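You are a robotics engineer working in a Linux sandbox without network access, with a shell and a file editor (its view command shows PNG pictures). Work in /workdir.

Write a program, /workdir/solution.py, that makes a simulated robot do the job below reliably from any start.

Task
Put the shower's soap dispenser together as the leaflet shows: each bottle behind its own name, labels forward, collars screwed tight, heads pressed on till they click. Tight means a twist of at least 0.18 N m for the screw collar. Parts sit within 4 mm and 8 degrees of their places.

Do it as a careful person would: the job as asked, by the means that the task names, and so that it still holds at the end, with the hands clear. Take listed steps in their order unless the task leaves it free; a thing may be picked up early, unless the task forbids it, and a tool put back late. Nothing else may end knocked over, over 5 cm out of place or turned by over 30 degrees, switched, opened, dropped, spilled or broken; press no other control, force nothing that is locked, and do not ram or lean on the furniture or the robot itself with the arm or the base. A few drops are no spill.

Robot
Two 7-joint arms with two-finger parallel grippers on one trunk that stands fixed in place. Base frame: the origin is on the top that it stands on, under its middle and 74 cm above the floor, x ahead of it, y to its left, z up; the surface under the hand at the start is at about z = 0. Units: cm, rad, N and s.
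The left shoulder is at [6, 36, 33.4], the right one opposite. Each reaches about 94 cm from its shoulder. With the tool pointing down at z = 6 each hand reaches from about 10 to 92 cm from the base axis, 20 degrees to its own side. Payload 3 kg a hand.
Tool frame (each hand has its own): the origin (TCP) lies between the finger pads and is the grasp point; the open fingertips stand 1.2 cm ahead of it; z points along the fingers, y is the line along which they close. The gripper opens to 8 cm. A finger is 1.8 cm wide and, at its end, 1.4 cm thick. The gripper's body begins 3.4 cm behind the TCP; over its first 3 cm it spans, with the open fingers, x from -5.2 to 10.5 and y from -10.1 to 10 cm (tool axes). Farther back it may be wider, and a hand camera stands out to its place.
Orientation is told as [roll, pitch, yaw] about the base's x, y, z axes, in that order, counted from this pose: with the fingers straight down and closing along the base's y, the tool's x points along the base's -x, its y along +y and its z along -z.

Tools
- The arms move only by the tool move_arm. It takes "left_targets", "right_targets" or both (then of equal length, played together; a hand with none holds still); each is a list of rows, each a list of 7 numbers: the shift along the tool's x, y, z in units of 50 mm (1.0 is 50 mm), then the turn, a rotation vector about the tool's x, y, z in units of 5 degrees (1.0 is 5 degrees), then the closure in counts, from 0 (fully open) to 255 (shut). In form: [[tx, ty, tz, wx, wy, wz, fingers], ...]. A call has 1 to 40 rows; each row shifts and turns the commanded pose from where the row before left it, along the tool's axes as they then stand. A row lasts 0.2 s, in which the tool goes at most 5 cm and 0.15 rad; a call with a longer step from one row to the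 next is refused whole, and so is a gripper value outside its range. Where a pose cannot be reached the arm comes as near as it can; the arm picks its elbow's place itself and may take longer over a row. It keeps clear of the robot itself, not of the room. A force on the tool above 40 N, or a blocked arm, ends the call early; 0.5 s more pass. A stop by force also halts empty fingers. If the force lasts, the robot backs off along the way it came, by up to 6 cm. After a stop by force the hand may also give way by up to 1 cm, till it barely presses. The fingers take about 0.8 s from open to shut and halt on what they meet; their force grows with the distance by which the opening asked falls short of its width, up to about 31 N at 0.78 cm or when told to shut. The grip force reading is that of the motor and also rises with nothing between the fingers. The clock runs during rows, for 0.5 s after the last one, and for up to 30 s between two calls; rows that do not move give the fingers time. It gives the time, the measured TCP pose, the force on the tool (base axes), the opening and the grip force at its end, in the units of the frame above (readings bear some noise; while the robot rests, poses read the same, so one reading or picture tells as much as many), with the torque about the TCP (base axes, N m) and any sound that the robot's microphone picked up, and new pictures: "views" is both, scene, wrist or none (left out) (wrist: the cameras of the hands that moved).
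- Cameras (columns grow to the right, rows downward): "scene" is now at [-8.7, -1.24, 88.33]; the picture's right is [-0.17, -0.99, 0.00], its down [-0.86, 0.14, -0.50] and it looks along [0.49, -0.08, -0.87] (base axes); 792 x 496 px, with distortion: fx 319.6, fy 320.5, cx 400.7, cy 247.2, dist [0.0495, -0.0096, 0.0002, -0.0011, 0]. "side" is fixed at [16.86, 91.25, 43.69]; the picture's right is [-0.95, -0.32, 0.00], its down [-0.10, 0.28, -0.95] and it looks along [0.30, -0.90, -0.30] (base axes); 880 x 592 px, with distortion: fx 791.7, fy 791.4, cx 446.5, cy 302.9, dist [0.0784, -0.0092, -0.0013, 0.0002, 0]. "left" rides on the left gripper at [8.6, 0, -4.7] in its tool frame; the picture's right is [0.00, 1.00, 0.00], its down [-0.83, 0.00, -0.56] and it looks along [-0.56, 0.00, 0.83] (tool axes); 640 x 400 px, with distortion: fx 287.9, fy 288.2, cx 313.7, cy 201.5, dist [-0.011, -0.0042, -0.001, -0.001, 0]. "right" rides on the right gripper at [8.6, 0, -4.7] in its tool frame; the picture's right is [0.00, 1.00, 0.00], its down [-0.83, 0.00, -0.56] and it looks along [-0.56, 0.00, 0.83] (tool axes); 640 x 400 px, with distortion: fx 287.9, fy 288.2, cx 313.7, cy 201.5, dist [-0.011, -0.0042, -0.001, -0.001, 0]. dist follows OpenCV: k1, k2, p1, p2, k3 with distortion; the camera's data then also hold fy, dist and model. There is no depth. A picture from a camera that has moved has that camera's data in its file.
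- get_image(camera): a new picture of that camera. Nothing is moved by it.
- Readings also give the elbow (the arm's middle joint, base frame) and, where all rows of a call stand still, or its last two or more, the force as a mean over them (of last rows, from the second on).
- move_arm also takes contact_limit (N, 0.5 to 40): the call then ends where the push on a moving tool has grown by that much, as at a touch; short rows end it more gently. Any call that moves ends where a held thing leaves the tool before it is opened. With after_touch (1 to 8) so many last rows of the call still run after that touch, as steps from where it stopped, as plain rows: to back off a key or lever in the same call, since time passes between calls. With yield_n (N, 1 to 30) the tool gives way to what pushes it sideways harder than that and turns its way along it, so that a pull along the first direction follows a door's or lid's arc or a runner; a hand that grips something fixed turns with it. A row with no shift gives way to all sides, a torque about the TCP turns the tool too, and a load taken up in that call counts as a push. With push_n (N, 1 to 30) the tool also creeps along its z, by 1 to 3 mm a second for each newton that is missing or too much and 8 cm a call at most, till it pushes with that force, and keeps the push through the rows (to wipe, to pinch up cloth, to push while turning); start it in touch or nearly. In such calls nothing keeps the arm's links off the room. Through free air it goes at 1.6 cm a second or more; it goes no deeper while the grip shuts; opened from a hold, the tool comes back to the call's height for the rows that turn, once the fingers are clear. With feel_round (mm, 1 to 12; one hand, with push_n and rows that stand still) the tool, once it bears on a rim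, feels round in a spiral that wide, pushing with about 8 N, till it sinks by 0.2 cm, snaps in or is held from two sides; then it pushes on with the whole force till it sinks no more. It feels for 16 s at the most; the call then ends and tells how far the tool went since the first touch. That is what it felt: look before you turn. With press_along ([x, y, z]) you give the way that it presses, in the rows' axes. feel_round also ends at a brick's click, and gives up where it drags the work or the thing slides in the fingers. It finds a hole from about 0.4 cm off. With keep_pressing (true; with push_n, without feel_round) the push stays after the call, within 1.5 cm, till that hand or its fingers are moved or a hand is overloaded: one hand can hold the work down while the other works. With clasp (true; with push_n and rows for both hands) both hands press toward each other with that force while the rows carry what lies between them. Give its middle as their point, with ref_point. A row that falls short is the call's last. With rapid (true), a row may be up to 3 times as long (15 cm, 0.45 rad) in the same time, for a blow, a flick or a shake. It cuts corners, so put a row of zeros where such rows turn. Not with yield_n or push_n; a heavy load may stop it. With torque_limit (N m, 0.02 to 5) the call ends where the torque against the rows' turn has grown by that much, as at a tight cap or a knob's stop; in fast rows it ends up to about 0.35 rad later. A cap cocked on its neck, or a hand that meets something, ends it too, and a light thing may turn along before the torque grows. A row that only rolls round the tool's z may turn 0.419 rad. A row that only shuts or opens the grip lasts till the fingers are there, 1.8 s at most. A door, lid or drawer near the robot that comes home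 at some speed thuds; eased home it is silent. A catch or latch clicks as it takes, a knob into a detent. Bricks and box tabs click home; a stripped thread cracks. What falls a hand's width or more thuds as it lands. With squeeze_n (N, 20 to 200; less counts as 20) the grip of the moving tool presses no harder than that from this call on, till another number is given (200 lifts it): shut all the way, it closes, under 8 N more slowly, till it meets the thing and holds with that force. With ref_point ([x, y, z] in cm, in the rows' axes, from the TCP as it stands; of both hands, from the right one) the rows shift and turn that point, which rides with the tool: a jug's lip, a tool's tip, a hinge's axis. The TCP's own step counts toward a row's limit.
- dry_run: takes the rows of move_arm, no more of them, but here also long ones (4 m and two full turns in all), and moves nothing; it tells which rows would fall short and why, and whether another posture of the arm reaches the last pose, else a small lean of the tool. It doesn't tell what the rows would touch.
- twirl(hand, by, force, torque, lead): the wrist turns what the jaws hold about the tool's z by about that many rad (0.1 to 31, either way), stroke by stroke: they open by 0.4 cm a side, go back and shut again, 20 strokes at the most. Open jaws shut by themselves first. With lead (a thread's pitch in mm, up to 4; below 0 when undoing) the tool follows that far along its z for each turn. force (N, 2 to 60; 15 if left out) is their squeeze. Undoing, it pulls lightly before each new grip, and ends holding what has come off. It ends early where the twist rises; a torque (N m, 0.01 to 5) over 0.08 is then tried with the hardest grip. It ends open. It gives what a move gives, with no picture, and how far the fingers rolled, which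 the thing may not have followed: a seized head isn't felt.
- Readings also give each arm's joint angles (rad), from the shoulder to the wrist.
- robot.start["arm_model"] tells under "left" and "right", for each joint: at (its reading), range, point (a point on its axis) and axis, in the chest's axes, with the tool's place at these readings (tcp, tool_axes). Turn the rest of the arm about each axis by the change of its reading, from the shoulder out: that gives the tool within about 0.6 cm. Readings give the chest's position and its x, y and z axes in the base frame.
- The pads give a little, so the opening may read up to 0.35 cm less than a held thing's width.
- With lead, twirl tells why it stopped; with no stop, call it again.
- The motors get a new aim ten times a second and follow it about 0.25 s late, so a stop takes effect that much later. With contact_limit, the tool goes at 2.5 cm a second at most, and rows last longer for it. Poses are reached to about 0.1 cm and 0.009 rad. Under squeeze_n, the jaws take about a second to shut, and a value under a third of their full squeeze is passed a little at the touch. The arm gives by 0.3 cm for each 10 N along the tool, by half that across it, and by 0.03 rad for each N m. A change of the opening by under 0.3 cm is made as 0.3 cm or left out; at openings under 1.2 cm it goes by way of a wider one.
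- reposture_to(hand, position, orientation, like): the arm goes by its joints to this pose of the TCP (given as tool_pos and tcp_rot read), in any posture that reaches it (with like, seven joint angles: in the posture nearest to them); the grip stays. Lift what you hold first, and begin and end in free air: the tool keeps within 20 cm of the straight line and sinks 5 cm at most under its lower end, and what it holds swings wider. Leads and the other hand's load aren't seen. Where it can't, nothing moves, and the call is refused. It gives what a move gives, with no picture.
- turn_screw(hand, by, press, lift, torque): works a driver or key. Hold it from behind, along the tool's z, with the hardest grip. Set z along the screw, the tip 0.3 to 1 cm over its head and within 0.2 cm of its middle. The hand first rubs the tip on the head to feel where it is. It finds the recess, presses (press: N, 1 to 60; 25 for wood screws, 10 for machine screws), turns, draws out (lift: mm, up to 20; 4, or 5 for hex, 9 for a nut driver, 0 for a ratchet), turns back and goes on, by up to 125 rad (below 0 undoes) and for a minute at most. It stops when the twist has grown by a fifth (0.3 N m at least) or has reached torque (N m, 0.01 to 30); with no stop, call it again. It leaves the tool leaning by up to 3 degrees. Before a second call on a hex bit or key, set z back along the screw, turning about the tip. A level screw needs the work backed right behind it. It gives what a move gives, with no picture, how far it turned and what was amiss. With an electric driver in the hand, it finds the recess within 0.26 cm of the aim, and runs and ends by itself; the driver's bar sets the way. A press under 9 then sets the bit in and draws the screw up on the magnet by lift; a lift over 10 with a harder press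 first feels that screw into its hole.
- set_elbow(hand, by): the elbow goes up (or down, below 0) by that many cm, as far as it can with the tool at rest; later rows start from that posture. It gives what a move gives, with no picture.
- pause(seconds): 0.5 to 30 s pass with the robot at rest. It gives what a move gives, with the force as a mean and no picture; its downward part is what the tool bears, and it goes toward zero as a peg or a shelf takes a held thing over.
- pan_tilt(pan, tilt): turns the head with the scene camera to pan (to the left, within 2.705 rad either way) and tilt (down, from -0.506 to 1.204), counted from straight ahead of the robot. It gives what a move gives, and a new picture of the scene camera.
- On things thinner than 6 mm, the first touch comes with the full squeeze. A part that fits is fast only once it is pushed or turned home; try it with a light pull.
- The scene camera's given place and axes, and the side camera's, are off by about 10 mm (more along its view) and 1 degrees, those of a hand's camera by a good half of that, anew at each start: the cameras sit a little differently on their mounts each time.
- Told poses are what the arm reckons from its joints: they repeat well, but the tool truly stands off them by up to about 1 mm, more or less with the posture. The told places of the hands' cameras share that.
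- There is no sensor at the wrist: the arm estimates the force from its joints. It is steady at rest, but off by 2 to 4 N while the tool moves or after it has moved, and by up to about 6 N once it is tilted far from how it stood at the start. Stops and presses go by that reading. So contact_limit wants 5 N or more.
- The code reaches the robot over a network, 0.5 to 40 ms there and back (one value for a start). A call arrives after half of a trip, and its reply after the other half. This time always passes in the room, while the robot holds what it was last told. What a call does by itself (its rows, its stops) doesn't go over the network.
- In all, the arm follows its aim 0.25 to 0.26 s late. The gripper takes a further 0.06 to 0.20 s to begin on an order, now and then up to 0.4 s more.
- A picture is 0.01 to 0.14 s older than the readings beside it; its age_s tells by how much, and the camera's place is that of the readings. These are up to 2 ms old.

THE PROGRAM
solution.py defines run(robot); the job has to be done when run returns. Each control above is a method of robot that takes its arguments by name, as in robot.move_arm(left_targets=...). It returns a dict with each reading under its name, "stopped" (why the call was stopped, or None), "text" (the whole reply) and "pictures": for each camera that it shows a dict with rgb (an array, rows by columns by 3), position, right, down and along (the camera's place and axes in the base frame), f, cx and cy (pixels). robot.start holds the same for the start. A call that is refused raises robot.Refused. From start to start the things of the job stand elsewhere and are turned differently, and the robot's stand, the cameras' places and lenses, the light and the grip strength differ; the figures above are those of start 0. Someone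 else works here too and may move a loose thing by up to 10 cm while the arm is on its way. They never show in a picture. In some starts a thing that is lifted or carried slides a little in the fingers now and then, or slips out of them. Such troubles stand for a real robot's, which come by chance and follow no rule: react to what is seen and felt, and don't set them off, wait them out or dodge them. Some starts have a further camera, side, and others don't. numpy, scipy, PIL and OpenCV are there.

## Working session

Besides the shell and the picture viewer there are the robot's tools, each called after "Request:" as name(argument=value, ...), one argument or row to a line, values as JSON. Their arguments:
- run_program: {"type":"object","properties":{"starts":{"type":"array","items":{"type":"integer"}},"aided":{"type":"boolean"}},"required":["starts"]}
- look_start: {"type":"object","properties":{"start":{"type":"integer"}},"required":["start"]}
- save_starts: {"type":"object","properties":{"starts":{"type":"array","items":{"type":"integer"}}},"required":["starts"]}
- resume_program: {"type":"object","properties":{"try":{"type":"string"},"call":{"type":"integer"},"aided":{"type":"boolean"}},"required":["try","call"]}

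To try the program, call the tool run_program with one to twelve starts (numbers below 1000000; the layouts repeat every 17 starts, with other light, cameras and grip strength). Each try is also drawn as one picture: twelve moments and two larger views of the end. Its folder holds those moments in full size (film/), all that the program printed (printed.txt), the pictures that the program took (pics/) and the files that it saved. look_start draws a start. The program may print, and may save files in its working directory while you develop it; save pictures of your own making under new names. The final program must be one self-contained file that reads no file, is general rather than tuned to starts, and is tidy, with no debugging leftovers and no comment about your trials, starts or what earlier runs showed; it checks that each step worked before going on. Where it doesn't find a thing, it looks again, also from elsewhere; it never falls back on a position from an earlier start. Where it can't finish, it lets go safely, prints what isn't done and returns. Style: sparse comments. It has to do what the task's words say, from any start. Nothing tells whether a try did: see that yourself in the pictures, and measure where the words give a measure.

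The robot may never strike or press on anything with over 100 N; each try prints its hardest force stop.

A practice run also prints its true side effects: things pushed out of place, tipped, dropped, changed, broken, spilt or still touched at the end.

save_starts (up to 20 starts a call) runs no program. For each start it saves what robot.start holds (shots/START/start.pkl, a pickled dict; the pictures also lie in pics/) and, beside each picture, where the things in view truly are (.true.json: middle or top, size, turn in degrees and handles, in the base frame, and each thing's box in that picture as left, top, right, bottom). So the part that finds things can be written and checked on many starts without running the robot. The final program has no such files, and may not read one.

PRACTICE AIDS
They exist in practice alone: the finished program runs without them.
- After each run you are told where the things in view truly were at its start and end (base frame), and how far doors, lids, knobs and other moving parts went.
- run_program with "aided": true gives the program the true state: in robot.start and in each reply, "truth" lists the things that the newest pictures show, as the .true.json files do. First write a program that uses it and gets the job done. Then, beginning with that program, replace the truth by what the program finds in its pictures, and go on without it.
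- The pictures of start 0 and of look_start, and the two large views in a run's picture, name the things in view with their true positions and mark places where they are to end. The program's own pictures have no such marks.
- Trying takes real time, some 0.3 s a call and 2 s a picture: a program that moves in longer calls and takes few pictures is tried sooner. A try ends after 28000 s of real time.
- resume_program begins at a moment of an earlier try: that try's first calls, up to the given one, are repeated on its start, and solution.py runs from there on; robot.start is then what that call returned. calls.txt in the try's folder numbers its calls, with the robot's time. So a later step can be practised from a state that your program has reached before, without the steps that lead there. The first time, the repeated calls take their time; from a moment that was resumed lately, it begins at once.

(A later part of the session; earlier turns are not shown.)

```bash
cd /workdir && cat dev/d_scene.py
```

```text
# ---------------------------------------------------------------- keeping track of the things

# The score from which a fit is believed, and how far off a first guess of the turn may be.
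SURE = {"caddy": 0.55, "leaflet": 0.5, "stand": 0.5, "tray": 0.55, "bottle": 0.6, "pump": 0.5, "collar": 0.7, "head": 0.62}
SWING = {"caddy": 4, "leaflet": 5, "stand": 5, "tray": 5, "bottle": 12, "pump": 0, "collar": 0, "head": 20}
HUES = np.array([(-0.6, 1.2, -0.6), (0.35, -0.1, -0.25), (-0.6, -0.2, 0.8)])
SPOTS = [(22, 20), (48, 20), (22, -20), (48, -20)]
MORE_SPOTS = [(35, 0), (18, 0), (55, 0), (35, 38), (35, -38), (58, 38), (58, -38), (20, -45), (20, 45)]
ROUND = np.arange(0, 360, 30)


def around(pose, reach):
    x, y = pose[:2, 3]
    return max(x - reach, TABLE[0]), min(x + reach, TABLE[1]), max(y - reach, TABLE[2]), min(y + reach, TABLE[3])


class Scene:
    def __init__(self, rig):
        self.rig, self.faced = rig, set()
        self.caddy, self.leaflet, self.stand, self.tray = map(Thing, ("caddy", "leaflet", "stand", "tray"))
        self.bottles = {colour: Thing("bottle", colour) for colour in COLOURS}
        self.pumps, self.collars, self.heads = ([Thing(kind) for _ in WELLS] for kind in ("pump", "collar", "head"))
        rig.things = [self.caddy, self.leaflet, self.stand, *self.bottles.values(), self.tray,
                      *self.pumps, *self.collars, *self.heads]

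    def lost(self):
        return [thing for thing in self.rig.things if thing.place is None]

    def peer(self, target, distance, yaws, leans, arm=None, extra=0.0):
        """A view of the target, by the hand that holds something or else by the one that is out."""
        arms = [arm for arm in self.rig.arms if arm.load] or ([arm] if arm else self.rig.arms)
        for arm in sorted(arms, key=lambda arm: np.linalg.norm(arm.pose[:3, 3] - target)):
            if arm.visit(vantages(target, distance, yaws, leans), extra):
                if not arm.load and arm.closure:
                    arm.grip(8.0)
                return [arm.look()]
        return []

    def overlook(self, spot, distance=48.0):
        return self.peer(np.r_[spot, 0.0], distance, ROUND, (34, 20))

    def vacant(self, thing, poses):
        """Which of these poses nothing else takes up. A bottle is unmistakable, and may have pushed small things aside."""
        core = thing.skin + 0.5 * (thing.skin.mean(0) - thing.skin)
        points = carry_all(np.array(poses), np.vstack([core, thing.shape[0].pose[:3, 3]]))
        but = [other for other in self.rig.things if other.base is thing or thing.colour and other.kind in LIFT]
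        return clearance(points, 0.0, self.rig.solids(thing, *but)) > -0.2

    def right_colour(self, thing, pose, views):
        if not thing.colour:
            return True
        faces = [pose @ frame(z=10.4, roll=-90)] + [pose @ frame(z=1.6, yaw=yaw) @ frame(y=-2.5) for yaw in (0, 90, 180, 270)]
        patches = [view.patch(face, (-1.8, 1.8), (-1.0, 0.0, 1.0), self.rig.solids(thing)) for face in faces for view in views]
        patches = [patch for patch in patches if patch is not None]
        return bool(patches) and list(COLOURS)[(HUES @ np.median(patches, 0)).argmax()] == thing.colour

    def place(self, thing, views, guess, play):
        swing = SWING[thing.kind] or 10 * (tilt_of(guess) > 12)
        return fit(thing, views, self.rig.solids(thing), guess, (play, play, 0, 0, 0, swing * min(play, 1)))

    def candidates(self, thing, views, region, count, fallen=False):
        """The places in the region that look most like the thing, the best first."""
        lies = thing.lies() if fallen else [np.eye(4)]
        lies += [raised(lie, CADDY_TOP) for lie in lies if fallen and round(tilt_of(lie)) in (0, 85, 90)]
        peaks = sorted((peak for lie in lies for peak in scan(thing, views, region, lie)), key=lambda peak: -peak[0])
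        poses = [pose for _, pose in peaks[:150 * len(lies)]]
        poses = [pose for pose, free in zip(poses, self.vacant(thing, poses)) if free] if poses else []
        fits = [self.place(thing, views, pose, 3.0 if thing is self.leaflet else 1.0)
                for pose in poses[:count] + thing.haunts * fallen]
        for found in sorted(fits, key=lambda found: -found.score)[:4 * fallen]:
            free = fit(thing, views, self.rig.solids(thing), found.pose, (0.7, 0.7, 1.5, 12, 12, 8))
            fits.append(free._replace(score=free.score - 0.06))
        fits = [found for found in fits if found.score > SURE[thing.kind] and found.seen > 15]
        return sorted(fits, key=lambda found: -found.score * found.seen ** 0.15)

    def search(self, views, things, fallen=False):
        """Give a pose to each of these lost things that the views show."""
        for name in dict.fromkeys(thing.name for thing in things if fallen or thing.kind != "pump"):
            like = [thing for thing in things if thing.name == name]
            region = around(views[-1].camera, 34) if fallen else TABLE
            for found in self.candidates(like[0], views, region, 4 + 2 * len(like) + 6 * fallen, fallen):
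                if like and self.vacant(like[0], [found.pose])[0] and self.right_colour(like[0], found.pose, views):
                    self.faced.discard(like[0])
                    like.pop(0).set(found.pose)

    def survey(self):
        rig, views = self.rig, []
        for arm in rig.arms:
            arm.surface()
        for spot in SPOTS:
            views += self.peer(np.r_[spot, 0.0], 48.0, [0], [34], rig.arms[spot[1] < 0]) or self.overlook(spot)
        for spot in MORE_SPOTS:
            fits = [found for view in views for found in self.candidates(self.caddy, [view], TABLE, 2) if found.seen > 100]
            if fits:
                self.caddy.set(max(fits, key=lambda found: found.score * found.seen ** 0.5).pose)
                break
            views += self.overlook(spot)
        else:
            raise Stuck("the caddy is nowhere to be seen")
        calibrate(rig, self.caddy, views)
        self.search(views, [self.leaflet])
        distance, front = 30.0 if self.leaflet.pose is not None else 40.0, yaw_of(self.caddy.pose) + 90
        offsets = np.arange(-45, 46, 15)
        for arm, yaw in product(rig.arms[::-1], (120, 0, -120)):
            views += self.peer(self.caddy.pose[:3, 3] + 3.6 * UP, distance, front + yaw + offsets, (0, 15), arm,
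                               np.repeat((offsets / 30) ** 2, 2))
        calibrate(rig, self.caddy, views)
        self.leaflet.set(None)
        self.search(views, self.lost())
        for pump, hole in zip(self.pumps, HOLES):
            pump.base, pump.place = self.stand, hole
        self.recover(views)
        self.order = self.read_names(views)
        return views

    def recover(self, views=()):
        """Look for what is lost: first where it was last seen, then all over the table."""
        views, last_seen = list(views), self.rig.last_seen
        spots = [(last_seen[thing][:2, 3] + aside, 38.0) for thing in self.lost() if thing in last_seen
                 for aside in ((0, 0), (-7, 10), (-7, -10), (10, 0))]
        for spot, distance in spots + [(spot, 48.0) for spot in MORE_SPOTS + SPOTS]:
            if not self.lost():
                return
            fresh = self.overlook(spot, distance) or self.overlook(spot, distance + 12)
            views += fresh
            for some in (fresh, views[-4:]) if fresh else ():
                self.search(some, [thing for thing in self.lost() if thing not in last_seen])
            if fresh and len(views) > 1:
                self.search(views[-3:], [thing for thing in self.lost() if thing in last_seen], fallen=True)
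                if spots and not self.lost():
                    self.review(fresh[0], spot)
        if self.lost() == [self.leaflet]:
            self.rig.things.remove(self.leaflet)
        if self.lost():
            raise Stuck(f"the {self.lost()[0].name} is nowhere to be seen")

    def read_names(self, views):
        """The colours of the caddy's name plates, from its left to its right."""
        caddy, fresh = self.caddy, views
        for offset in (0, 35, -35, 60, -60, None):
            totals = dict.fromkeys(permutations(range(3)), 0.0)
            for view in fresh:
                plates = [view.patch(caddy.pose @ frame(x, -6.5), np.linspace(-2.8, 2.8, 15), (1.2, 1.6, 2.0, 2.4),
                                     self.rig.solids()) for x, _ in WELLS]
                for order in totals if all(plate is not None for plate in plates) else ():
                    totals[order] += sum(HUES[hue] @ plate for hue, plate in zip(order, plates))
            second, best = sorted(totals, key=totals.get)[-2:]
            if totals[best] > totals[second] + 0.1:
                return [list(COLOURS)[hue] for hue in best]
            if offset is not None:
                yaws = yaw_of(caddy.pose) + 90 + offset + np.array([0, 10, -10])
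                fresh = self.peer(carry(caddy.pose, np.array([0, -6.5, 2])), 32.0, yaws, (0, 12, -12))
        raise Stuck("the names on the caddy cannot be read")

    def label_contrasts(self, bottle, views):
        """For each face, how much paler it is where a label would be; nan if unseen."""
        contrasts, solids = np.full(4, np.nan), self.rig.solids()
        for side in range(4):
            face = bottle.pose @ frame(yaw=90 * side) @ frame(y=-2.5)
            pairs = [(view.patch(face, (-1.4, -0.5, 0.5, 1.4), (3.7, 4.9, 6.1, 7.4), solids),
                      view.patch(face, (-1.4, 0.0, 1.4), (1.6, 9.2), solids)) for view in views]
            seen = [(label - bare)[bare.argmin()] for label, bare in pairs if label is not None and bare is not None]
            contrasts[side] = np.median(seen) if seen else np.nan
        return contrasts

    def face(self, bottle, views=()):
        """Turn a standing bottle's frame so that its front is the face with the label; False if that is not seen."""
        views = list(views)
        for steep, side in product((False, True), (0, 2, 1, 3)):
            if bottle in self.faced or bottle.fallen:
                break
            contrasts = self.label_contrasts(bottle, views)
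            if np.isnan(contrasts[side]) and not (contrasts > 0.33).any() and np.isnan(contrasts).sum() > 1:
                turned = bottle.pose @ frame(yaw=90 * side)
                yaws = yaw_of(turned) + 90 + np.array([0, 20, -20, 40, -40])
                fresh = (self.overlook(carry(turned, np.array([0, -14.0, 0]))[:2], 36.0) if steep
                         else self.peer(bottle.pose[:3, 3] + 5 * UP, 28.0, yaws, (0, 12)))
                for view in fresh:
                    self.confirm(bottle, view)
                views += fresh
                contrasts = self.label_contrasts(bottle, views)
            if (contrasts > 0.33).any() or np.isnan(contrasts).sum() == 1:
                bottle.set(bottle.pose @ frame(yaw=90 * np.nan_to_num(contrasts, nan=0.33).argmax()), bottle.base)
                self.faced.add(bottle)
        return bottle in self.faced

    def share_shown(self, thing, view):
        edges = outline(thing, thing.pose, view.camera, 0.02)
        shown = view.shows(carry(thing.pose, edges.points), self.rig.solids(thing))
        return shown.mean() if len(shown) else 0.0

    def follow(self, thing, view):
        """Bring a loose thing's pose up to date. False if it has been moved, or is lost."""
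        was, found = thing.pose, self.place(thing, [view], thing.pose, 0.6)
        if found.score < 0.75 and thing.kind != "pump" and not thing.fallen:
            rivals = [rival for rival in self.candidates(thing, [view], around(was, 13), 3)
                      if rival.score > max(found.score + 0.1, 0.7) and rival.seen > found.seen / 2
                      and self.right_colour(thing, rival.pose, [view])]
            if rivals and np.linalg.norm(rivals[0].pose[:3, 3] - was[:3, 3]) > 0.7:
                self.faced.discard(thing)
                thing.set(rivals[0].pose)
                return False
        if found.score < SURE[thing.kind] - 0.15:
            self.rig.lose(thing)
            return False
        thing.set(found.pose, thing.base)
        return True

    def confirm(self, thing, view, share=0.25):
        if self.share_shown(thing, view) > share and not self.follow(thing, view):
            raise Slipped(f"the {thing.name} is not where it was")

    def review(self, view, spot, *but):
        """Check the loose things near a spot; True if they all are where they were."""
        loose = [thing for thing in self.rig.things if thing.base is None and thing not in (self.leaflet, *self.lost(), *but)]
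        near = [thing for thing in loose if np.linalg.norm(carry(thing.pose, thing.skin)[:, :2] - spot[:2], axis=1).min() < 22]
        return all([self.follow(thing, view) for thing in near if self.share_shown(thing, view) > 0.6])
```

```bash
cd /workdir && cat dev/e_job.py; cat dev/z_dev.py
```

```text
# ---------------------------------------------------------------- the job

# How far a thing may turn in the fingers, and the turns in which it fits its seat.
SPIN = {"tray": 0.7, "bottle": 0.7, "pump": 0, "collar": 0, "head": 6}
ANY_TURN = range(0, 360, 15)
FITS = {"tray": (0, 180), "bottle": (0,), "head": (0,), "pump": ANY_TURN, "collar": ANY_TURN}
RING = np.array([np.zeros(2)] + [frame(yaw=yaw)[:2, 0] for yaw in (0, 180, 60, 240, 120, 300)])
PROBES = np.vstack([0.15 * RING, 0.3 * RING])
# From close above, a thing on the table reads this much too far from the camera.
NEARER = 0.11
TRIES = 4


def level(tool):
    """The level frame at the tool whose y is the fingers' closing line and whose x points to the camera."""
    return frame(*tool[:3, 3], yaw_of(tool @ frame(yaw=90)) + 90)


class Job:
    def __init__(self, robot):
        self.rig = Rig(robot)
        self.scene, self.planner = Scene(self.rig), Planner(self.rig)
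        self.caddy, self.taken_as, self.task = self.scene.caddy, None, "finding the things"

    def persist(self, step, *arguments):
        """Begin a step anew till it has worked."""
        for _ in range(3 * TRIES):
            try:
                self.scene.recover()
                return step(*arguments)
            except Slipped as trouble:
                print(trouble)
                for arm in self.rig.arms:
                    arm.back_off()
        raise Stuck("it fails again and again")

    def take(self, thing, plan):
        arm, scene, lift, fallen = plan.arm, self.scene, LIFT[thing.kind], thing.fallen

        def tool(height):
            return raised(thing.pose @ plan.grasp, height)

        arm.setbacks.append(tool(0.0))
        arm.travel(arm.aloft(tool(lift), HOVER), plan.posture)
        if not arm.can_reach(tool(lift), tool(0.0)):
            raise Slipped(f"the {arm.name} hand does not reach the {thing.name} that way")
        view = arm.look()
        if not scene.review(view, thing.pose[:3, 3], thing):
            raise Slipped(f"something near the {thing.name} has been moved")
        scene.confirm(thing, view)
        arm.grip(plan.width + WIDEN)
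        there = arm.line(tool(lift), 3.0) and arm.line(tool(3.0), 3.0)
        if there:
            scene.confirm(thing, arm.look())
        if not (there and arm.line(tool(2.6), 1.0) and arm.lower(arm.pose[2, 3] - tool(0.0)[2, 3])):
            raise Slipped(f"the {arm.name} hand met something on its way to the {thing.name}")
        arm.grip(0.0)
        if abs(arm.width - plan.width + 0.1) > 0.35:
            arm.grip(plan.width + WIDEN)
            raise Slipped(f"the {arm.name} hand missed the {thing.name}")
        x, y = level(arm.pose)[:3, :2].T
        thing.set(shifted(thing.pose, NEARER * x + (arm.pose - tool(0.0))[:3, 3] @ y * y), arm)
        arm.load, arm.load_width, self.taken_as = thing, arm.width, thing.place
        arm.setbacks.pop()
        arm.rise(lift, 1.5)
        if fallen:
            arm.rise(np.ptp(thing.skin[:, 2]) / 2, 1.5)
            self.see_hold(arm, arm.look(), swung=True)

    def see_hold(self, arm, view, swung=False):
        """Find how the thing sits in the fingers: as it was taken, unless it has clearly slid or swung."""
        thing, solids, pivot, spin = arm.load, self.rig.solids(arm.load), level(arm.pose), SPIN[arm.load.kind]

        def slid(angle):
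            guess = pivot @ frame(pitch=angle) @ inv(pivot) @ arm.pose @ self.taken_as
            return fit(thing, [view], solids, guess, (0.7, 0.2, 1.0, 0.4, 6, spin), pivot)

        firm = fit(thing, [view], solids, arm.pose @ self.taken_as, (0.04, 0.3, 0.04, 0.4, 0.5, spin), pivot)
        rivals = [slid(0)]
        if swung or max(firm.score, rivals[0].score) < 0.55:
            rivals += [rival for rival in map(slid, np.r_[-84:0:12, 12:85:12]) if rival.score > 0.65]
        rivals = [rival for rival in rivals if rival.score * (rival.seen / max(firm.seen, 1)) ** 0.3 > firm.score + 0.07
                  and rival.score > firm.score + 0.04]
        found = max(rivals, key=lambda rival: rival.score * rival.seen ** 0.3, default=firm)
        if found.score > 0.3:
            thing.set(found.pose, arm)
            if rivals:
                self.taken_as = thing.place

    def see_part(self, part, view):
        """Find where a part on the caddy stands within its play."""
        found = fit(part, [view], self.rig.solids(part), part.pose, (0.25, 0.25, 0, 0, 0, 0))
        if found.score > 0.45 and found.seen > 10:
            part.set(found.pose, self.caddy)

    def bring(self, arm, seat, base, under):
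        """Bring the held thing over its seat, and say where that is as the hand's camera sees it."""
        thing, entry = arm.load, ENTRY[arm.load.kind]
        rise, turns = max(entry, RETREAT), FITS[thing.kind] if base else ANY_TURN
        spins = np.array([frame(yaw=yaw) for yaw in turns])
        goal = base.pose @ seat if base else seat
        tools, solids = goal @ spins @ inv(thing.place), self.rig.solids(thing)
        costs, postures = arm.rate(tools, arm.load_width + RELEASE, solids, rise, HOVER, least=0.1)
        skin = carry(goal, thing.skin)[::3]
        costs += [3 * hidden(skin, (top @ MOUNT)[:3, 3], solids).mean() ** 2 for top in raised(tools, entry)]
        best = (costs + 0.12 * np.abs(postures - arm.joints).sum(1) + 9 * ~np.isin(turns, FITS[thing.kind])).argmin()
        if not np.isfinite(costs[best]):
            raise Slipped(f"the {arm.name} hand cannot bring the {thing.name} to its place")
        arm.setbacks.append(tools[best])
        arm.travel(arm.aloft(raised(tools[best], rise), HOVER), postures[best])
        for height in (rise, entry, entry):
            view = arm.look()
            self.see_hold(arm, view)
            if not self.scene.review(view, goal[:3, 3], self.caddy):
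                raise Slipped(f"something near the place of the {thing.name} has been moved")
            if base:
                self.scene.confirm(base, view, 0.15)
                goal = base.pose @ seat
            if under:
                self.see_part(under, view)
                goal = shifted(goal, (under.pose - goal)[:3, 3] * [1, 1, 0])
            if not arm.line(raised(goal @ spins[best], height) @ inv(thing.place), 2.0):
                raise Slipped(f"the {thing.name} met something over its place")
        return goal @ spins[best]

    def seat(self, arm, goal, slack):
        """Lower the held thing; where it rests on a rim, lift it a little and try beside. The pose at which it went in."""
        thing, highest = arm.load, 0.0
        for aside in PROBES:
            there = shifted(goal, level(arm.pose)[:3, :2] @ aside)
            height = thing.pose[2, 3] - goal[2, 3]
            if aside.any() or highest:
                arm.line(raised(there, height) @ inv(thing.place), 1.0)
            if height < 1.8 or arm.lower(height - 1.2):
                arm.lower(thing.pose[2, 3] - goal[2, 3] + slack / 2, 0.2)
            self.see_hold(arm, arm.look())
            height, ends = thing.pose[2, 3] - goal[2, 3], (carry(thing.pose, thing.skin) - carry(goal, thing.skin))[:, 2]
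            if height < np.clip(highest - 0.12, slack, max(slack, 0.25)) and np.abs(ends).max() < slack + 0.25:
                return there
            highest = max(highest, height)
            arm.rise(0.8, 1.0)
        raise Slipped(f"the {thing.name} does not go into its place")

    def press(self, arm, goal):
        """Push a head down on its pump till it clicks."""
        rest = arm.read("contact_force")[2]
        for _ in range(8):
            clicked = "snap" in str(arm.push(0.25).get("heard"))
            if clicked or arm.read("contact_force")[2] - rest > 29 or arm.load.pose[2, 3] < goal[2, 3] - 0.15:
                break
        arm.push(-0.4)
        if not clicked:
            raise Slipped("a head does not click")

    def put(self, arm, seat, base=None, under=None):
        """True if the held thing is at its seat and let go, False if it is still held."""
        thing = arm.load
        for _ in range(TRIES):
            try:
                self.scene.recover()
                goal = self.bring(arm, seat, base, under)
                if base and thing.kind == "head":
                    self.seat(arm, raised(goal, HEAD_START - HEAD_END), 0.12)
                    self.press(arm, goal)
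                else:
                    goal = self.seat(arm, goal, 0.25 if base else 0.7)
                arm.setbacks.pop()
                self.release(arm, goal, base)
                return True
            except Slipped as trouble:
                if not arm.load:
                    raise
                print(trouble)
                arm.back_off()
        return False

    def release(self, arm, goal, base):
        thing, arm.load = arm.load, None
        thing.set(goal, base)
        arm.grip(arm.load_width + RELEASE)
        arm.rise(RETREAT)

    def set_down(self, arm, stop=None):
        """Stand the held thing on a free spot, or a pump in a free hole of its stand."""
        thing, stand = arm.load, self.scene.stand
        if thing.kind == "pump":
            taken = [pump.place[0, 3] for pump in self.scene.pumps if pump.base is stand]
            places = [(hole, stand) for hole in HOLES if all(abs(hole[0, 3] - x) > 2 for x in taken)]
        else:
            places = [(stop, None)] * (stop is not None) + [(frame(*spot), None) for spot in self.planner.free_spots(thing)]
        if not any(self.put(arm, *place) for place in places):
            raise Stuck(f"the {thing.name} cannot be put down")
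        self.scene.confirm(thing, arm.look())

    def inspect(self, arm, part):
        """How a part that has been let go is seen to sit."""
        view, solids, spin = arm.look(), self.rig.solids(part), SPIN[part.kind] * 2
        held = fit(part, [view], solids, part.pose, (0.2, 0.2, 0.05, 0.5, 0.5, spin))
        free = fit(part, [view], solids, part.pose, (0.5, 0.5, 1.0, 4, 4, spin))
        return free if free.score > held.score + 0.15 else held

    def mount(self, things, seat, under):
        """Put one of these like things at its seat on the caddy, and give it back."""
        goal, loose = self.caddy.pose @ seat, [thing for thing in things if thing.base is not self.caddy]
        loose = [thing for thing in loose if apart(thing.pose, goal)[0] < 3] or loose
        known = not things[0].colour or self.scene.face(things[0])
        thing, plan = self.planner.plan(loose, goal if known else None)
        arm, thing.haunts = plan.arm, [thing.pose, goal]
        self.take(thing, plan)
        if plan.stop is not None or not self.put(arm, seat, self.caddy, under):
            self.set_down(arm, plan.stop)
            raise Slipped(f"the {thing.name} has been put down, to be taken anew")
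        found = self.inspect(arm, thing)
        if thing.kind == "head":
            self.straighten(arm, thing, found)
        elif found.score < 0.25 or apart(found.pose, thing.pose)[0] > 0.6 or tilt_of(found.pose) > 7:
            thing.set(found.pose) if found.score > 0.45 else self.rig.lose(thing)
            raise Slipped(f"the {thing.name} does not sit in its place")
        return thing

    def straighten(self, arm, head, found):
        """Turn a head that sits askew, with the hand that has just let go of it."""
        askew = yaw_of(inv(head.pose) @ found.pose)
        if found.score > 0.5 and abs(askew) > 4.5 and arm.lower(RETREAT):
            arm.grip(0.0)
            arm.line(head.pose @ frame(yaw=-askew) @ inv(head.pose) @ arm.pose, torque_limit=0.2)
            arm.grip(arm.load_width + RELEASE)
            arm.rise(RETREAT)
            self.inspect(arm, head)

    def grip_collar(self, collar):
        """Set a hand round a collar, along its axis, with room for the wrist to turn."""
        tools, plans = np.array([pointing(*collar.pose[:2, 3], COLLAR_START + 2.3, yaw) for yaw in ANY_TURN]), []
        for arm in self.rig.arms:
            costs, postures = arm.rate(tools, 4.6, self.rig.solids(collar), RETREAT, HOVER, least=0.1)
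            costs = costs + 0.3 * np.abs(postures[:, 6] + 0.8) + 0.1 * np.abs(postures - arm.joints).sum(1)
            plans.append((costs.min(), arm, tools[costs.argmin()], postures[costs.argmin()]))
        cost, arm, tool, posture = min(plans, key=lambda plan: plan[0])
        if not np.isfinite(cost):
            raise Stuck("no hand reaches the collar from above")
        arm.setbacks.append(tool)
        arm.travel(raised(tool, RETREAT), posture)
        arm.grip(4.6)
        for _ in range(2):
            view = arm.look()
            self.scene.confirm(self.caddy, view, 0.15)
            self.see_part(collar, view)
            tool = shifted(tool, (collar.pose - tool)[:3, 3] * [1, 1, 0])
            there = arm.line(raised(tool, 3.5), 2.0)
        if not (there and arm.lower(arm.pose[2, 3] - tool[2, 3])):
            raise Slipped(f"the {arm.name} hand met something on its way to the collar")
        arm.setbacks.pop()
        return arm

    def twirl(self, arm, by, **options):
        reply = self.rig.call("twirl", hand=arm.name, by=by, lead=10 * THREAD_LEAD * np.sign(by), force=20, **options)
        arm.closure = int(255 * (1 - arm.width / 8))
        return abs(reply["fingers rolled"]), "twist" in str(reply["stopped"])

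    def screw(self, collar):
        arm, rolled = self.grip_collar(collar), 0.0
        for by, torque in [(21.0, 0.25)] + 4 * [(3.0, 0.25)] + 4 * [(3.0, 0.21)]:
            if arm.pose[2, 3] < COLLAR_END + 2.3:
                arm.rise(COLLAR_END + 2.4 - arm.pose[2, 3])
            more, tight = self.twirl(arm, by, torque=torque)
            rolled += more
            if tight:
                break
        collar.set(raised(collar.pose, COLLAR_END - collar.pose[2, 3]), self.caddy)
        arm.rise(RETREAT)
        down = self.inspect(arm, collar).pose[2, 3] < COLLAR_END + 0.45
        if tight and not down and rolled < 15 and arm.lower(RETREAT):
            self.twirl(arm, -rolled - 2)
            arm.grip(4.6)
            collar.set(raised(collar.pose, COLLAR_START - COLLAR_END), self.caddy)
        if not (tight and (down or rolled > 15)):
            raise Slipped("a collar is not down and tight")

    def fit_on(self, things, x, y, z, under=None):
        self.task = f"putting the {things[0].name} in its place, and what comes after it"
        return self.persist(self.mount, things, frame(x, y, z), under)

    def run(self):
        scene = self.scene
        views = scene.survey()
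        self.persist(lambda: [scene.face(bottle, views) for bottle in scene.bottles.values()])
        self.fit_on([scene.tray], 0.0, SLOT_Y, TRAY_Z)
        bottles = [self.fit_on([scene.bottles[colour]], *well, BOTTLE_Z) for colour, well in zip(scene.order, WELLS)]
        pumps = [self.fit_on(scene.pumps, *well, PUMP_Z, bottle) for well, bottle in zip(WELLS, bottles)]
        for well, bottle in zip(WELLS, bottles):
            collar = self.fit_on(scene.collars, *well, COLLAR_START, bottle)
            self.task = "screwing the collars tight, and what comes after it"
            self.persist(self.screw, collar)
        for well, pump in zip(WELLS, pumps):
            self.fit_on(scene.heads, *well, HEAD_END, pump)

    def leave(self):
        """Let go of what is still held, and take the hands away."""
        for arm in self.rig.arms:
            for step in (self.set_down, self.lay_down, Arm.back_off, Arm.park):
                try:
                    if arm.load or step in (Arm.back_off, Arm.park):
                        step(arm)
                except (Stuck, Slipped, self.rig.robot.Refused) as trouble:
                    print(trouble)

    def lay_down(self, arm):
        arm.lower(carry(arm.load.pose, arm.load.skin)[:, 2].min() + 1.0)
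        self.release(arm, arm.load.pose, None)


def run(robot):
    job = Job(robot)
    try:
        job.run()
    except (Stuck, Slipped, robot.Refused) as trouble:
        print(f"Not done: {job.task}; {trouble}")
    job.leave()


import sys; sys.path.insert(0,'/workdir/dev')
import dbg
run = dbg.wrap(globals())
```

```bash
cd /workdir && cat dev/dbg.py dev/lib.py dev/rep.py dev/show.py mk.sh sum.sh; ls runs | tail -30
```

```text
"""Development wrapper: logs steps, views and (in aided runs) errors against the truth to log.txt / log.pkl."""
import pickle,time,traceback,numpy as np,lib,builtins,copy
def wrap(g):
    inner=g['run'];out=[];looks=[];S={}
    def log(*a):
        rig=S.get('rig');S['f'].write(f"[{rig.reading['time_s'] if rig else 0:6.1f} c{S['n']}] "+' '.join(str(x) for x in a)+'\n');S['f'].flush()
    def truth_err(thing,pose):
        T=S['rig'].reading.get('truth') or S.get('truth')
        if not T or pose is None: return ''
        c=[t for t in lib.true_things(g,T) if t.name==thing.name]
        if not c: return ''
        t=min(c,key=lambda t:np.linalg.norm((t.pose-pose)[:3,3]));tn=g['TURNS'].get(t.kind,360)
        if t.kind=='bottle' and thing in S['scene'].faced: tn=360
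        d=(pose-t.pose)[:3,3];y=(g['yaw_of'](pose)-g['yaw_of'](t.pose)+tn/2)%tn-tn/2
        return f"err {d[0]:.2f} {d[1]:.2f} {d[2]:.2f} yaw {y:.1f} tilt {t.tilt}/{np.degrees(np.arccos(min(1,pose[2,2]))):.1f}"
    def patch(cls,name,show=None):
        f=getattr(cls,name)
        def w(self,*a,**k):
            if show: log('>',name,show(self,*a,**k))
            return f(self,*a,**k)
        setattr(cls,name,w)
    Rig,Arm,Scene,Job=g['Rig'],g['Arm'],g['Scene'],g['Job']
    call=Rig.call
    def call2(self,control,**a):
        S['rig']=self;S['n']+=1
        try: r=call(self,control,**a)
        except Exception as e: log('REFUSED',control,str(e)[:200],{k:np.round(x,2).tolist() for k,x in a.items() if k in('position','orientation','like')},'from',self.reading.get(a.get('hand','')+'_joint angles'));raise
        if r.get('truth'): S['truth']=r['truth']
        if control=='twirl' or 'feel_round' in a or 'short' in r['text']:
            log('  TEXT',control,' / '.join(l for l in r['text'].split('\n') if not l.startswith(('left_','right_','chest','head pan','time_s','truth')))[:520],[r.get(h+'_joint angles') for h in('left','right') if a.get('hand')==h or h+'_targets' in a])
        if r.get('stopped') or r.get('heard') or control=='twirl' or 'feel_round' in a:
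            h=a.get('hand') or ('left' if 'left_targets' in a else 'right')
            log('  ',control,h,'stopped:',str(r.get('stopped')).replace('stopped in','').replace('the force on the tool changed by as much as was asked','TOUCH').split(';')[0][:90],'heard:',r.get('heard'),r.get(h+'_tool_pos'),r.get(h+'_contact_force'),r.get(h+'_width'))
        return r
    Rig.call=call2
    look=Arm.look
    def look2(self):
        v=look(self);v.n=len(looks);r=self.rig.reading
        looks.append(dict(hand=self.name,pic=v.lens,reply={k:x for k,x in r.items() if k not in('pictures','text')},fix=self.fix,call=S['n'],fits=[],
            things=[(t.kind,t.colour,t.pose,type(t.base).__name__) for t in self.rig.things]))
        return v
    Arm.look=look2
    fit=g['fit']
    def fit2(thing,views,solids,guess,doubt,pivot=None):
        r=fit(thing,views,solids,guess,doubt,pivot)
        who=traceback.extract_stack(limit=5);who=[w.name for w in who]
        if len(views)==1 and 'candidates' not in who and 'calibrate' not in who:
            looks[views[0].n]['fits'].append((thing.kind,thing.colour,guess,doubt,pivot,r.pose,r.score))
            d=g['apart'](guess,r.pose)
            if 'review' not in who or r.score<.6: log(f"    v{views[0].n} {[w for w in who[:-1] if w not in('place','<listcomp>')][-1]} {thing.name} s{r.score:.2f} n{r.seen} moved {d[0]:.2f}/{d[1]:.1f}",truth_err(thing,r.pose))
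        return r
    g['fit']=fit2
    init=Scene.__init__
    def init2(self,rig): init(self,rig);S['scene']=self;S['rig']=rig
    Scene.__init__=init2
    patch(Job,'take',lambda s,t,p:f"{t.name} {p.arm.name} cost {p.cost:.1f} at {t.pose[:3,3].round(1)} lean {np.degrees(np.arccos(min(1,-(t.pose@p.grasp)[2,2]))):.0f} final {p.stop is None}")
    arrive=Arm.arrive
    def arrive2(self,goal,reply):
        ok=arrive(self,goal,reply)
        if not ok and not reply['stopped']: log('  OFF',self.name,np.round(g['apart'](goal,self.pose),2),goal[:3,3].round(1),self.joints)
        return ok
    Arm.arrive=arrive2
    patch(Job,'put',lambda s,*a,**k:'');patch(Job,'screw',lambda s,*a:'')
    patch(Job,'release',lambda s,a,goal,*b:f"tcp z {a.pose[2,3]:.2f} over seat {a.load.pose[2,3]-goal[2,3]:.2f}")
    patch(Scene,'search',lambda s,v,t,*a,**k:f"{len(v)} views {[x.name for x in t]}"+(str([(u['name'],u['centre'],u['yaw'],u['tilt']) for u in S.get('truth',[]) if any(x.kind in u['name'] and (x.colour or '') in u['name'] for x in t)]) if len(t)<3 else ''))
    patch(Rig,'lose',lambda s,t:f"{t.name} {t.pose[:3,3].round(1)}")
    lower=Arm.lower
    def lower2(self,depth,step=.5):
        z=self.pose[2,3];ok=lower(self,depth,step)
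        if self.load and step<.3: log(f"  lowered {self.load.name} z {self.load.pose[2,3]:.2f} short {self.pose[2,3]-z+depth:.2f} F {self.read('contact_force')}")
        return ok
    Arm.lower=lower2
    push=Arm.push
    def push2(self,d):
        r=push(self,d);log(f"  push z {self.load.pose[2,3]:.2f} F {self.read('contact_force')}");return r
    Arm.push=push2
    search=Scene.search
    def search2(self,v,t,*a,**k):
        if not t: return
        search(self,v,t,*a,**k)
        for x in t:
            if k.get('fallen') and x.pose is not None: log('  FOUND',x.name,'centre',x.pivot(x.pose)[:3,3].round(1),'tilt',round(g['tilt_of'](x.pose)))
    Scene.search=search2
    def run(robot):
        S['f']=open('log.txt','w');S['n']=0;t0=time.process_time()
        def pr(*a):
            log('PRINT',*a)
            if 'ot done' in str(a[0]): builtins.print(*a)
        g['print']=pr
        try: inner(robot)
        except Exception: log(traceback.format_exc());builtins.print(traceback.format_exc()[-900:])
        finally:
            log('cpu',round(time.process_time()-t0));pickle.dump(looks,open('log.pkl','wb'))
    return run
import pickle,json,time,sys,glob,os
def load_parts(g,*names):
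    for n in names: exec(compile(open(f'/workdir/dev/{n}.py').read(),n,'exec'),g)
class Fake:
    class Refused(Exception): pass
    def __init__(s,start): s.start=start
def true_things(g,T):
    import numpy as np
    frame=g['frame'];out=[]
    def Thing(k,P,c=None):
        t=g['Thing'](k,c);t.set(P);return t
    for t in T:
        n=t['name'];c=t['centre'];z=t['foot_top_z'][0];P=frame(c[0],c[1],z,t['yaw'])
        if 'caddy' in n: th=Thing('caddy',P)
        elif 'tray' in n: th=Thing('tray',P)
        elif 'bottle' in n: th=Thing('bottle',P,n.split()[0])
        elif 'dip pump' in n: th=Thing('pump',P@frame(z=10.8))
        elif 'collar' in n: th=Thing('collar',P)
        elif 'head' in n: th=Thing('head',P@frame(y=1.5))
        elif 'stand' in n: th=Thing('stand',P)
        elif 'leaflet' in n: th=Thing('leaflet',P)
        else: continue
        th.tilt=t['tilt'];out.append(th)
    return out
def layout(s):
    seen=[]
    for f in sorted(glob.glob(f'/workdir/shots/{s%17}/pics/*.true.json')):
        for t in json.load(open(f))['things']:
            if not any(u['name']==t['name'] and u['centre']==t['centre'] for u in seen): seen.append(t)
    return seen
class FakeArm:
    def __init__(s,name):
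        import numpy as np
        s.name=name;s.fix=np.eye(4);s.width=8.0
def dataset(g,path):
    L=pickle.load(open(path,'rb'));arms={h:FakeArm(h) for h in ('left','right')};views=[];seen=[]
    for tag,h,pic,r in L:
        arms[h].width=r[h+'_width'];v=g['View'](pic,arms[h]);v.tag=tag;v.reply=r;views.append(v)
        for t in r.get('truth',[]):
            if not any(u['name']==t['name'] and u['centre']==t['centre'] for u in seen): seen.append(t)
    return views,true_things(g,seen),arms
def draw(g,view,items,scale=1):
    import cv2,numpy as np
    im=cv2.resize(view.lens['rgb'][...,::-1].copy(),None,fx=scale,fy=scale,interpolation=cv2.INTER_CUBIC)
    for thing,pose,solids in items:
        e=g['edges_in'](view,thing,pose,solids)
        if not len(e.points): continue
        px=view.project(g['carry'](pose,e.points));o,c=g['measure'](view,e,px)
        for p,oo,cc in zip(px,o,c):
            q=((p+.5)*scale-.5).round().astype(int);im[max(q[1]-scale//2,0):q[1]+1,max(q[0]-scale//2,0):q[0]+1]=(0,255,0) if cc>.5 and abs(oo)<1.3 else (0,0,255)
    return im
def sheet(ims,f,cols):
    import cv2,numpy as np
    ims=list(ims)
    while len(ims)%cols: ims.append(ims[0]*0)
    cv2.imwrite(f,np.vstack([np.hstack(ims[i:i+cols]) for i in range(0,len(ims),cols)]))
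"""rebuild a Job at a logged look"""
from show import *
np.set_printoptions(precision=2,suppress=True,linewidth=170)
def state(run,n):
    v,T,e=look(run,n);s=int(run.split('start')[1])
    start=pickle.load(open(f'/workdir/shots/{s%17}/start.pkl','rb'));job=Job(Fake(start));rig=job.rig;rig.reading=e['reply']
    for t,(k,c,p,b) in zip(rig.things,e['things']): t.set(p)
    for t,(k,c,p,b) in zip(rig.things,e['things']):
        if b=='Thing': t.set(p,job.scene.stand if k=='pump' and p[2,3]<12.6 else job.caddy)
    return job,rig,e
"""show.py run:view[:x,y,w,h] ... -> v/a.png with the fits of that look"""
from lib import *
load_parts(globals(),'a_model','b_motion','c_vision','d_scene','e_job')
LOGS={}
def look(run,n):
    if run not in LOGS: LOGS[run]=pickle.load(open(glob.glob(f'/workdir/runs/{run}/log.pkl')[0],'rb'))
    e=LOGS[run][n];a=FakeArm(e['hand']);a.fix=e['fix'];a.width=e['reply'][e['hand']+'_width'];v=View(e['pic'],a);T=[]
    for k,c,p,b in e['things']:
        t=Thing(k,c);t.set(p);t.b=b;T.append(t)
    return v,T,e
def mine(T,kind,colour,pose):
    return min((t for t in T if t.kind==kind and t.colour==colour and t.pose is not None),key=lambda t:np.linalg.norm((t.pose-pose)[:3,3]))
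if __name__=='__main__':
    ims=[]
    for a in sys.argv[1:]:
        run,n,*box=a.split(':');v,T,e=look(run,int(n));items=[]
        for k,c,guess,doubt,pivot,pose,score in e['fits']:
            t=mine(T,k,c,guess);items.append((t,pose,[s for u in T if u is not t for s in u.solids()]))
        x,y,w=map(int,box[0].split(',')) if box else (0,0,640);sc=max(1,round(640/w))
        im=draw(globals(),v,items,sc)[y*sc:(y+w*5//8)*sc,x*sc:(x+w)*sc];ims.append(cv2.resize(im,(640,400)))
    sheet(ims,'/workdir/v/a.png',2 if len(ims)<5 else 3)
#!/bin/bash
# mk.sh = with logging wrapper; mk.sh final = clean
cd /workdir
if [ "$1" = final ]; then cat dev/[a-e]_*.py > solution.py; else cat dev/[a-e]_*.py dev/z_dev.py > solution.py; fi
python -m py_compile solution.py && wc -l solution.py
#!/bin/bash
# sum.sh NNN : unusual lines of each log
for d in /workdir/runs/$1_*; do echo "== $(basename $d) $(tail -1 $d/log.txt) feel:$(grep -c 'first touch' $d/log.txt) released:$(grep -c '> release' $d/log.txt)"; grep -E "PRINT|REFUSED|OFF|> lose|Error|force on the tool (was|rose|exce)" $d/log.txt | cut -c1-${2:-150} | head -${3:-8}; done
012_start5
012_start6
013_start1
013_start2
013_start3
013_start5
014_start1
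014_start3
015_start1
015_start10
015_start11
015_start12
015_start2
015_start3
015_start5
015_start7
015_start8
015_start9
016_start1
016_start11
016_start12
016_start13
016_start14
016_start16
016_start2
016_start4
016_start5
016_start6
016_start8
016_start9
```

```bash
cd /workdir && grep -n "no clear way" runs/016_start6/log.txt | head -3; n=$(grep -n "no clear way" runs/016_start6/log.txt | head -1 | cut -d: -f1); sed -n "$((n-14)),$((n+6))p" runs/016_start6/log.txt | cut -c1-220; echo; n=$(grep -n "no clear way" runs/016_start11/log.txt | head -1 | cut -d: -f1); sed -n "$((n-14)),$((n+6))p" runs/016_start11/log.txt | cut -c1-220; cat dev/t28.py
```

```text
411:[ 699.7 c327] PRINT no clear way for the right arm
412:[ 699.7 c327] PRINT no clear way for the right arm
413:[ 699.7 c327] PRINT no clear way for the right arm
[ 584.2 c305]     v79 follow caddy s0.84 n197 moved 0.02/0.0 err 0.05 -0.06 0.00 yaw -0.6 tilt 0/0.0
[ 584.2 c305]     v79 see_part collar s0.88 n73 moved 0.05/0.0 err -0.00 0.09 -0.00 yaw 0.4 tilt 0/0.0
[ 586.3 c307]     v80 follow caddy s0.77 n210 moved 0.04/0.0 err 0.02 -0.04 0.00 yaw -0.5 tilt 0/0.0
[ 586.3 c307]     v80 see_part collar s0.87 n84 moved 0.04/0.0 err -0.02 0.15 -0.00 yaw 0.5 tilt 0/0.0
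[ 656.2 c310]   TEXT twirl fingers rolled: 18.326 / strokes: 7 [[0.604, 0.227, -0.047, 2.332, 0.021, 0.595, 1.862]]
[ 656.2 c310]    twirl right stopped: None heard: None [49.92, -8.73, 13.99] [0.2, -0.6, 1.1] 5.17
[ 681.1 c312]   TEXT twirl fingers rolled: 0.838 / strokes: 2 / stopped: the twist at the wrist rose to the torque asked for [[0.225, 0.236, 0.321, 2.334, -0.113, 0.59, -0.841]]
[ 681.1 c312]    twirl right stopped: the twist at the wrist rose to the torque asked for heard: None [49.99, -8.66, 14.14] [-0.1, -1.0, -0.1] 5.2
[ 682.9 c314]     v81 inspect collar s0.73 n70 moved 0.06/0.0 err 0.03 0.17 -0.05 yaw 0.5 tilt 0/0.0
[ 682.9 c314]     v81 inspect collar s0.73 n69 moved 0.06/0.2 err 0.03 0.16 -0.02 yaw 0.5 tilt 0/0.2
[ 682.9 c314] > take collar right cost 6.4 at [ 34.9 -36.6   0. ] lean 15 final True
[ 690.5 c319]     v82 follow collar s1.00 n95 moved 0.05/0.0 err -0.03 0.10 0.00 yaw 0.0 tilt 0/0.0
[ 694.9 c323]     v83 follow collar s0.90 n109 moved 0.22/0.0 err 0.09 0.28 0.00 yaw 0.0 tilt 0/0.0
[ 699.7 c327] > put 
[ 699.7 c327] PRINT no clear way for the right arm
[ 699.7 c327] PRINT no clear way for the right arm
[ 699.7 c327] PRINT no clear way for the right arm
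[ 699.7 c327] PRINT no clear way for the right arm
[ 699.7 c327] > put 
[ 699.7 c327] PRINT no clear way for the right arm
[ 699.7 c327] PRINT no clear way for the right arm

[ 695.0 c325]    twirl left stopped: the twist at the wrist rose to the torque asked for heard: None [58.84, -17.07, 14.27] [-1.0, 0.3, 0.0] 5.08
[ 696.9 c327]     v81 inspect collar s0.94 n49 moved 0.07/0.0 err -0.01 -0.17 -0.05 yaw -0.4 tilt 0/0.0
[ 696.9 c327]     v81 inspect collar s0.94 n49 moved 0.07/0.2 err -0.02 -0.18 -0.05 yaw -0.4 tilt 0/0.2
[ 696.9 c327] > take collar right cost 5.3 at [ 39.2 -44.6   0. ] lean 15 final True
[ 710.9 c334]     v82 follow stand s0.33 n409 moved 0.23/1.0 err 0.35 0.09 0.00 yaw 0.1 tilt 0/0.0
[ 710.9 c334] > lose stand [ 47.5 -37.4   0. ]
[ 710.9 c334] PRINT something near the collar has been moved
[ 719.5 c341] > search 2 views ['stand'][('pump stand', [47.2, -37.3, 6.1], -92.0, 0)]
[ 719.5 c341]   FOUND stand centre [ 47.4 -37.1   0. ] tilt 0
[ 719.5 c341] > take collar right cost 7.6 at [ 39.1 -44.5   0. ] lean 15 final True
[ 727.6 c345]     v85 follow stand s0.54 n294 moved 0.20/1.1 err 0.39 0.24 0.00 yaw 0.7 tilt 0/0.0
[ 727.6 c345]     v85 follow collar s1.00 n83 moved 0.18/0.0 err 0.14 0.24 0.00 yaw 0.0 tilt 0/0.0
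[ 732.0 c349]     v86 follow collar s0.91 n90 moved 0.38/0.0 err 0.48 0.41 0.00 yaw 0.0 tilt 0/0.0
[ 736.8 c353] > put 
[ 736.8 c353] PRINT no clear way for the right arm
[ 736.8 c353] PRINT no clear way for the right arm
[ 736.8 c353] PRINT no clear way for the right arm
[ 736.8 c353] PRINT no clear way for the right arm
[ 736.8 c353] > put 
[ 736.8 c353] PRINT no clear way for the right arm
[ 736.8 c353] PRINT no clear way for the right arm
from rep import *
for run,call,kind in (('015_start12',35,'tray'),('015_start3',387,'head'),('015_start5',389,'head')):
    look(run,0);n=max(i for i,e in enumerate(LOGS[run]) if e['call']<=call);job,rig,e=state(run,n);sc=job.scene
    if kind=='tray': things,seat=[sc.tray],frame(0,SLOT_Y,TRAY_Z)
    else: things,seat=[h for h in sc.heads if h.base is None and h.pose[2,3]<1],frame(*WELLS[2 if '3' in run[-1] else 0],HEAD_END)
    thing,plan=job.planner.plan(things,job.caddy.pose@seat);a=plan.arm;print(run,a.name,plan.cost,thing.pose[:3,3],plan.pick)
    goal=a.aloft(raised(thing.pose@plan.grasp,LIFT[kind]),HOVER);posture=plan.pick;solids=rig.obstacles();other=rig.other(a).joints
    for height in (0,18,22,30,40,52):
        ends=np.array([a.aloft(a.pose,height),a.aloft(goal,height)]);(first,last),strain=a.chain.solve(ends,np.array([a.joints,posture]))
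        out=[]
        for q in (np.linspace(first,last,31),np.linspace(last,posture,6)):
            b,r=a.chain.balls(q);per=[clearance(b,r,[s]).min() for s in solids]
            out+=[f"hand {a.hand_gaps(a.chain.forward(q)[2],8,solids).min():.1f} arm {a.arm_gaps(q,solids,other).min():.1f}@{a.arm_gaps(q,solids,other).argmin()} solid{np.argmin(per)} {min(per):.1f}"]
        print(height,strain,out)
    del LOGS[run]
```

```bash
cd /workdir && n=$(grep -n "REFUSED" runs/016_start5/log.txt | head -1 | cut -d: -f1); sed -n "$((n-10)),$((n+14))p" runs/016_start5/log.txt | cut -c1-420
```

```text
[ 498.7 c271]   TEXT twirl fingers rolled: 18.675 / strokes: 7 [[0.332, 0.918, 0.738, 1.41, -0.665, 1.065, -3.344]]
[ 498.7 c271]    twirl left stopped: None heard: None [53.04, -19.13, 14.29] [-2.0, -0.2, 0.2] 5.11
[ 521.3 c272]   TEXT twirl fingers rolled: 0.209 / strokes: 2 / stopped: the twist at the wrist rose to the torque asked for [[0.639, 0.782, 0.297, 1.433, -0.26, 0.963, -0.785]]
[ 521.3 c272]    twirl left stopped: the twist at the wrist rose to the torque asked for heard: None [53.08, -19.17, 14.3] [-0.3, 0.1, 0.0] 5.03
[ 523.1 c274]     v70 inspect collar s0.98 n53 moved 0.02/0.0 err 0.07 -0.08 -0.05 yaw 0.2 tilt 0/0.0
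[ 523.1 c274]     v70 inspect collar s0.99 n53 moved 0.05/0.1 err 0.07 -0.11 -0.10 yaw 0.2 tilt 0/0.1
[ 523.1 c274] > take collar right cost 8.7 at [ 32.4 -43.1   0. ] lean 15 final True
[ 542.2 c281]     v71 follow collar s1.00 n88 moved 0.19/0.0 err -0.01 0.23 0.00 yaw 0.0 tilt 0/0.0
[ 549.2 c285]     v72 follow collar s0.88 n91 moved 0.24/0.0 err 0.21 0.33 0.00 yaw 0.0 tilt 0/0.0
[ 554.5 c289] > put 
[ 557.5 c291] REFUSED reposture_to it found no way there; nothing moved {'position': [45.31, -19.64, 20.4], 'orientation': [-0.0, -0.27, -0.45], 'like': [0.3, -0.2, 0.12, 2.72, -0.4, 0.48, 1.21]} from [-0.557, 0.03, 0.052, 2.492, -2.679, -0.525, 1.719]
[ 564.9 c298]     v73 see_hold collar s0.04 n101 moved 0.00/0.0 err 0.21 -0.12 0.01 yaw 0.1 tilt 0/0.4
[ 564.9 c298]     v73 slid collar s0.35 n97 moved 0.18/0.0 err 0.36 -0.10 0.12 yaw 0.1 tilt 0/0.4
[ 564.9 c298]     v73 slid collar s0.00 n0 moved 0.00/0.0 err -1.22 0.56 1.65 yaw -0.4 tilt 0/84.4
[ 564.9 c298]     v73 slid collar s0.00 n0 moved 0.00/0.0 err -1.18 0.54 1.30 yaw -0.4 tilt 0/72.4
[ 564.9 c298]     v73 slid collar s0.00 n0 moved 0.00/0.0 err -1.07 0.49 0.96 yaw -0.5 tilt 0/60.4
[ 564.9 c298]     v73 slid collar s0.00 n0 moved 0.00/0.0 err -0.90 0.41 0.66 yaw -0.0 tilt 0/48.4
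[ 564.9 c298]     v73 slid collar s0.00 n0 moved 0.00/0.0 err -0.67 0.30 0.40 yaw 0.4 tilt 0/36.4
[ 564.9 c298]     v73 slid collar s0.00 n0 moved 0.00/0.0 err -0.41 0.17 0.20 yaw -0.3 tilt 0/24.4
[ 564.9 c298]     v73 slid collar s0.00 n0 moved 0.00/0.0 err -0.11 0.03 0.07 yaw 0.5 tilt 0/12.4
[ 564.9 c298]     v73 slid collar s0.18 n107 moved 0.28/0.7 err 0.66 -0.28 0.27 yaw -0.4 tilt 0/10.9
[ 564.9 c298]     v73 slid collar s0.15 n121 moved 0.05/0.0 err 0.85 -0.42 0.06 yaw -0.1 tilt 0/23.6
[ 564.9 c298]     v73 slid collar s0.14 n130 moved 0.11/0.0 err 1.15 -0.56 0.16 yaw -0.3 tilt 0/35.6
[ 564.9 c298]     v73 slid collar s0.12 n138 moved 0.15/0.0 err 1.40 -0.68 0.34 yaw -0.5 tilt 0/47.6
[ 564.9 c298]     v73 slid collar s0.10 n140 moved 0.12/0.0 err 1.71 -0.80 0.77 yaw 0.4 tilt 0/59.6
```

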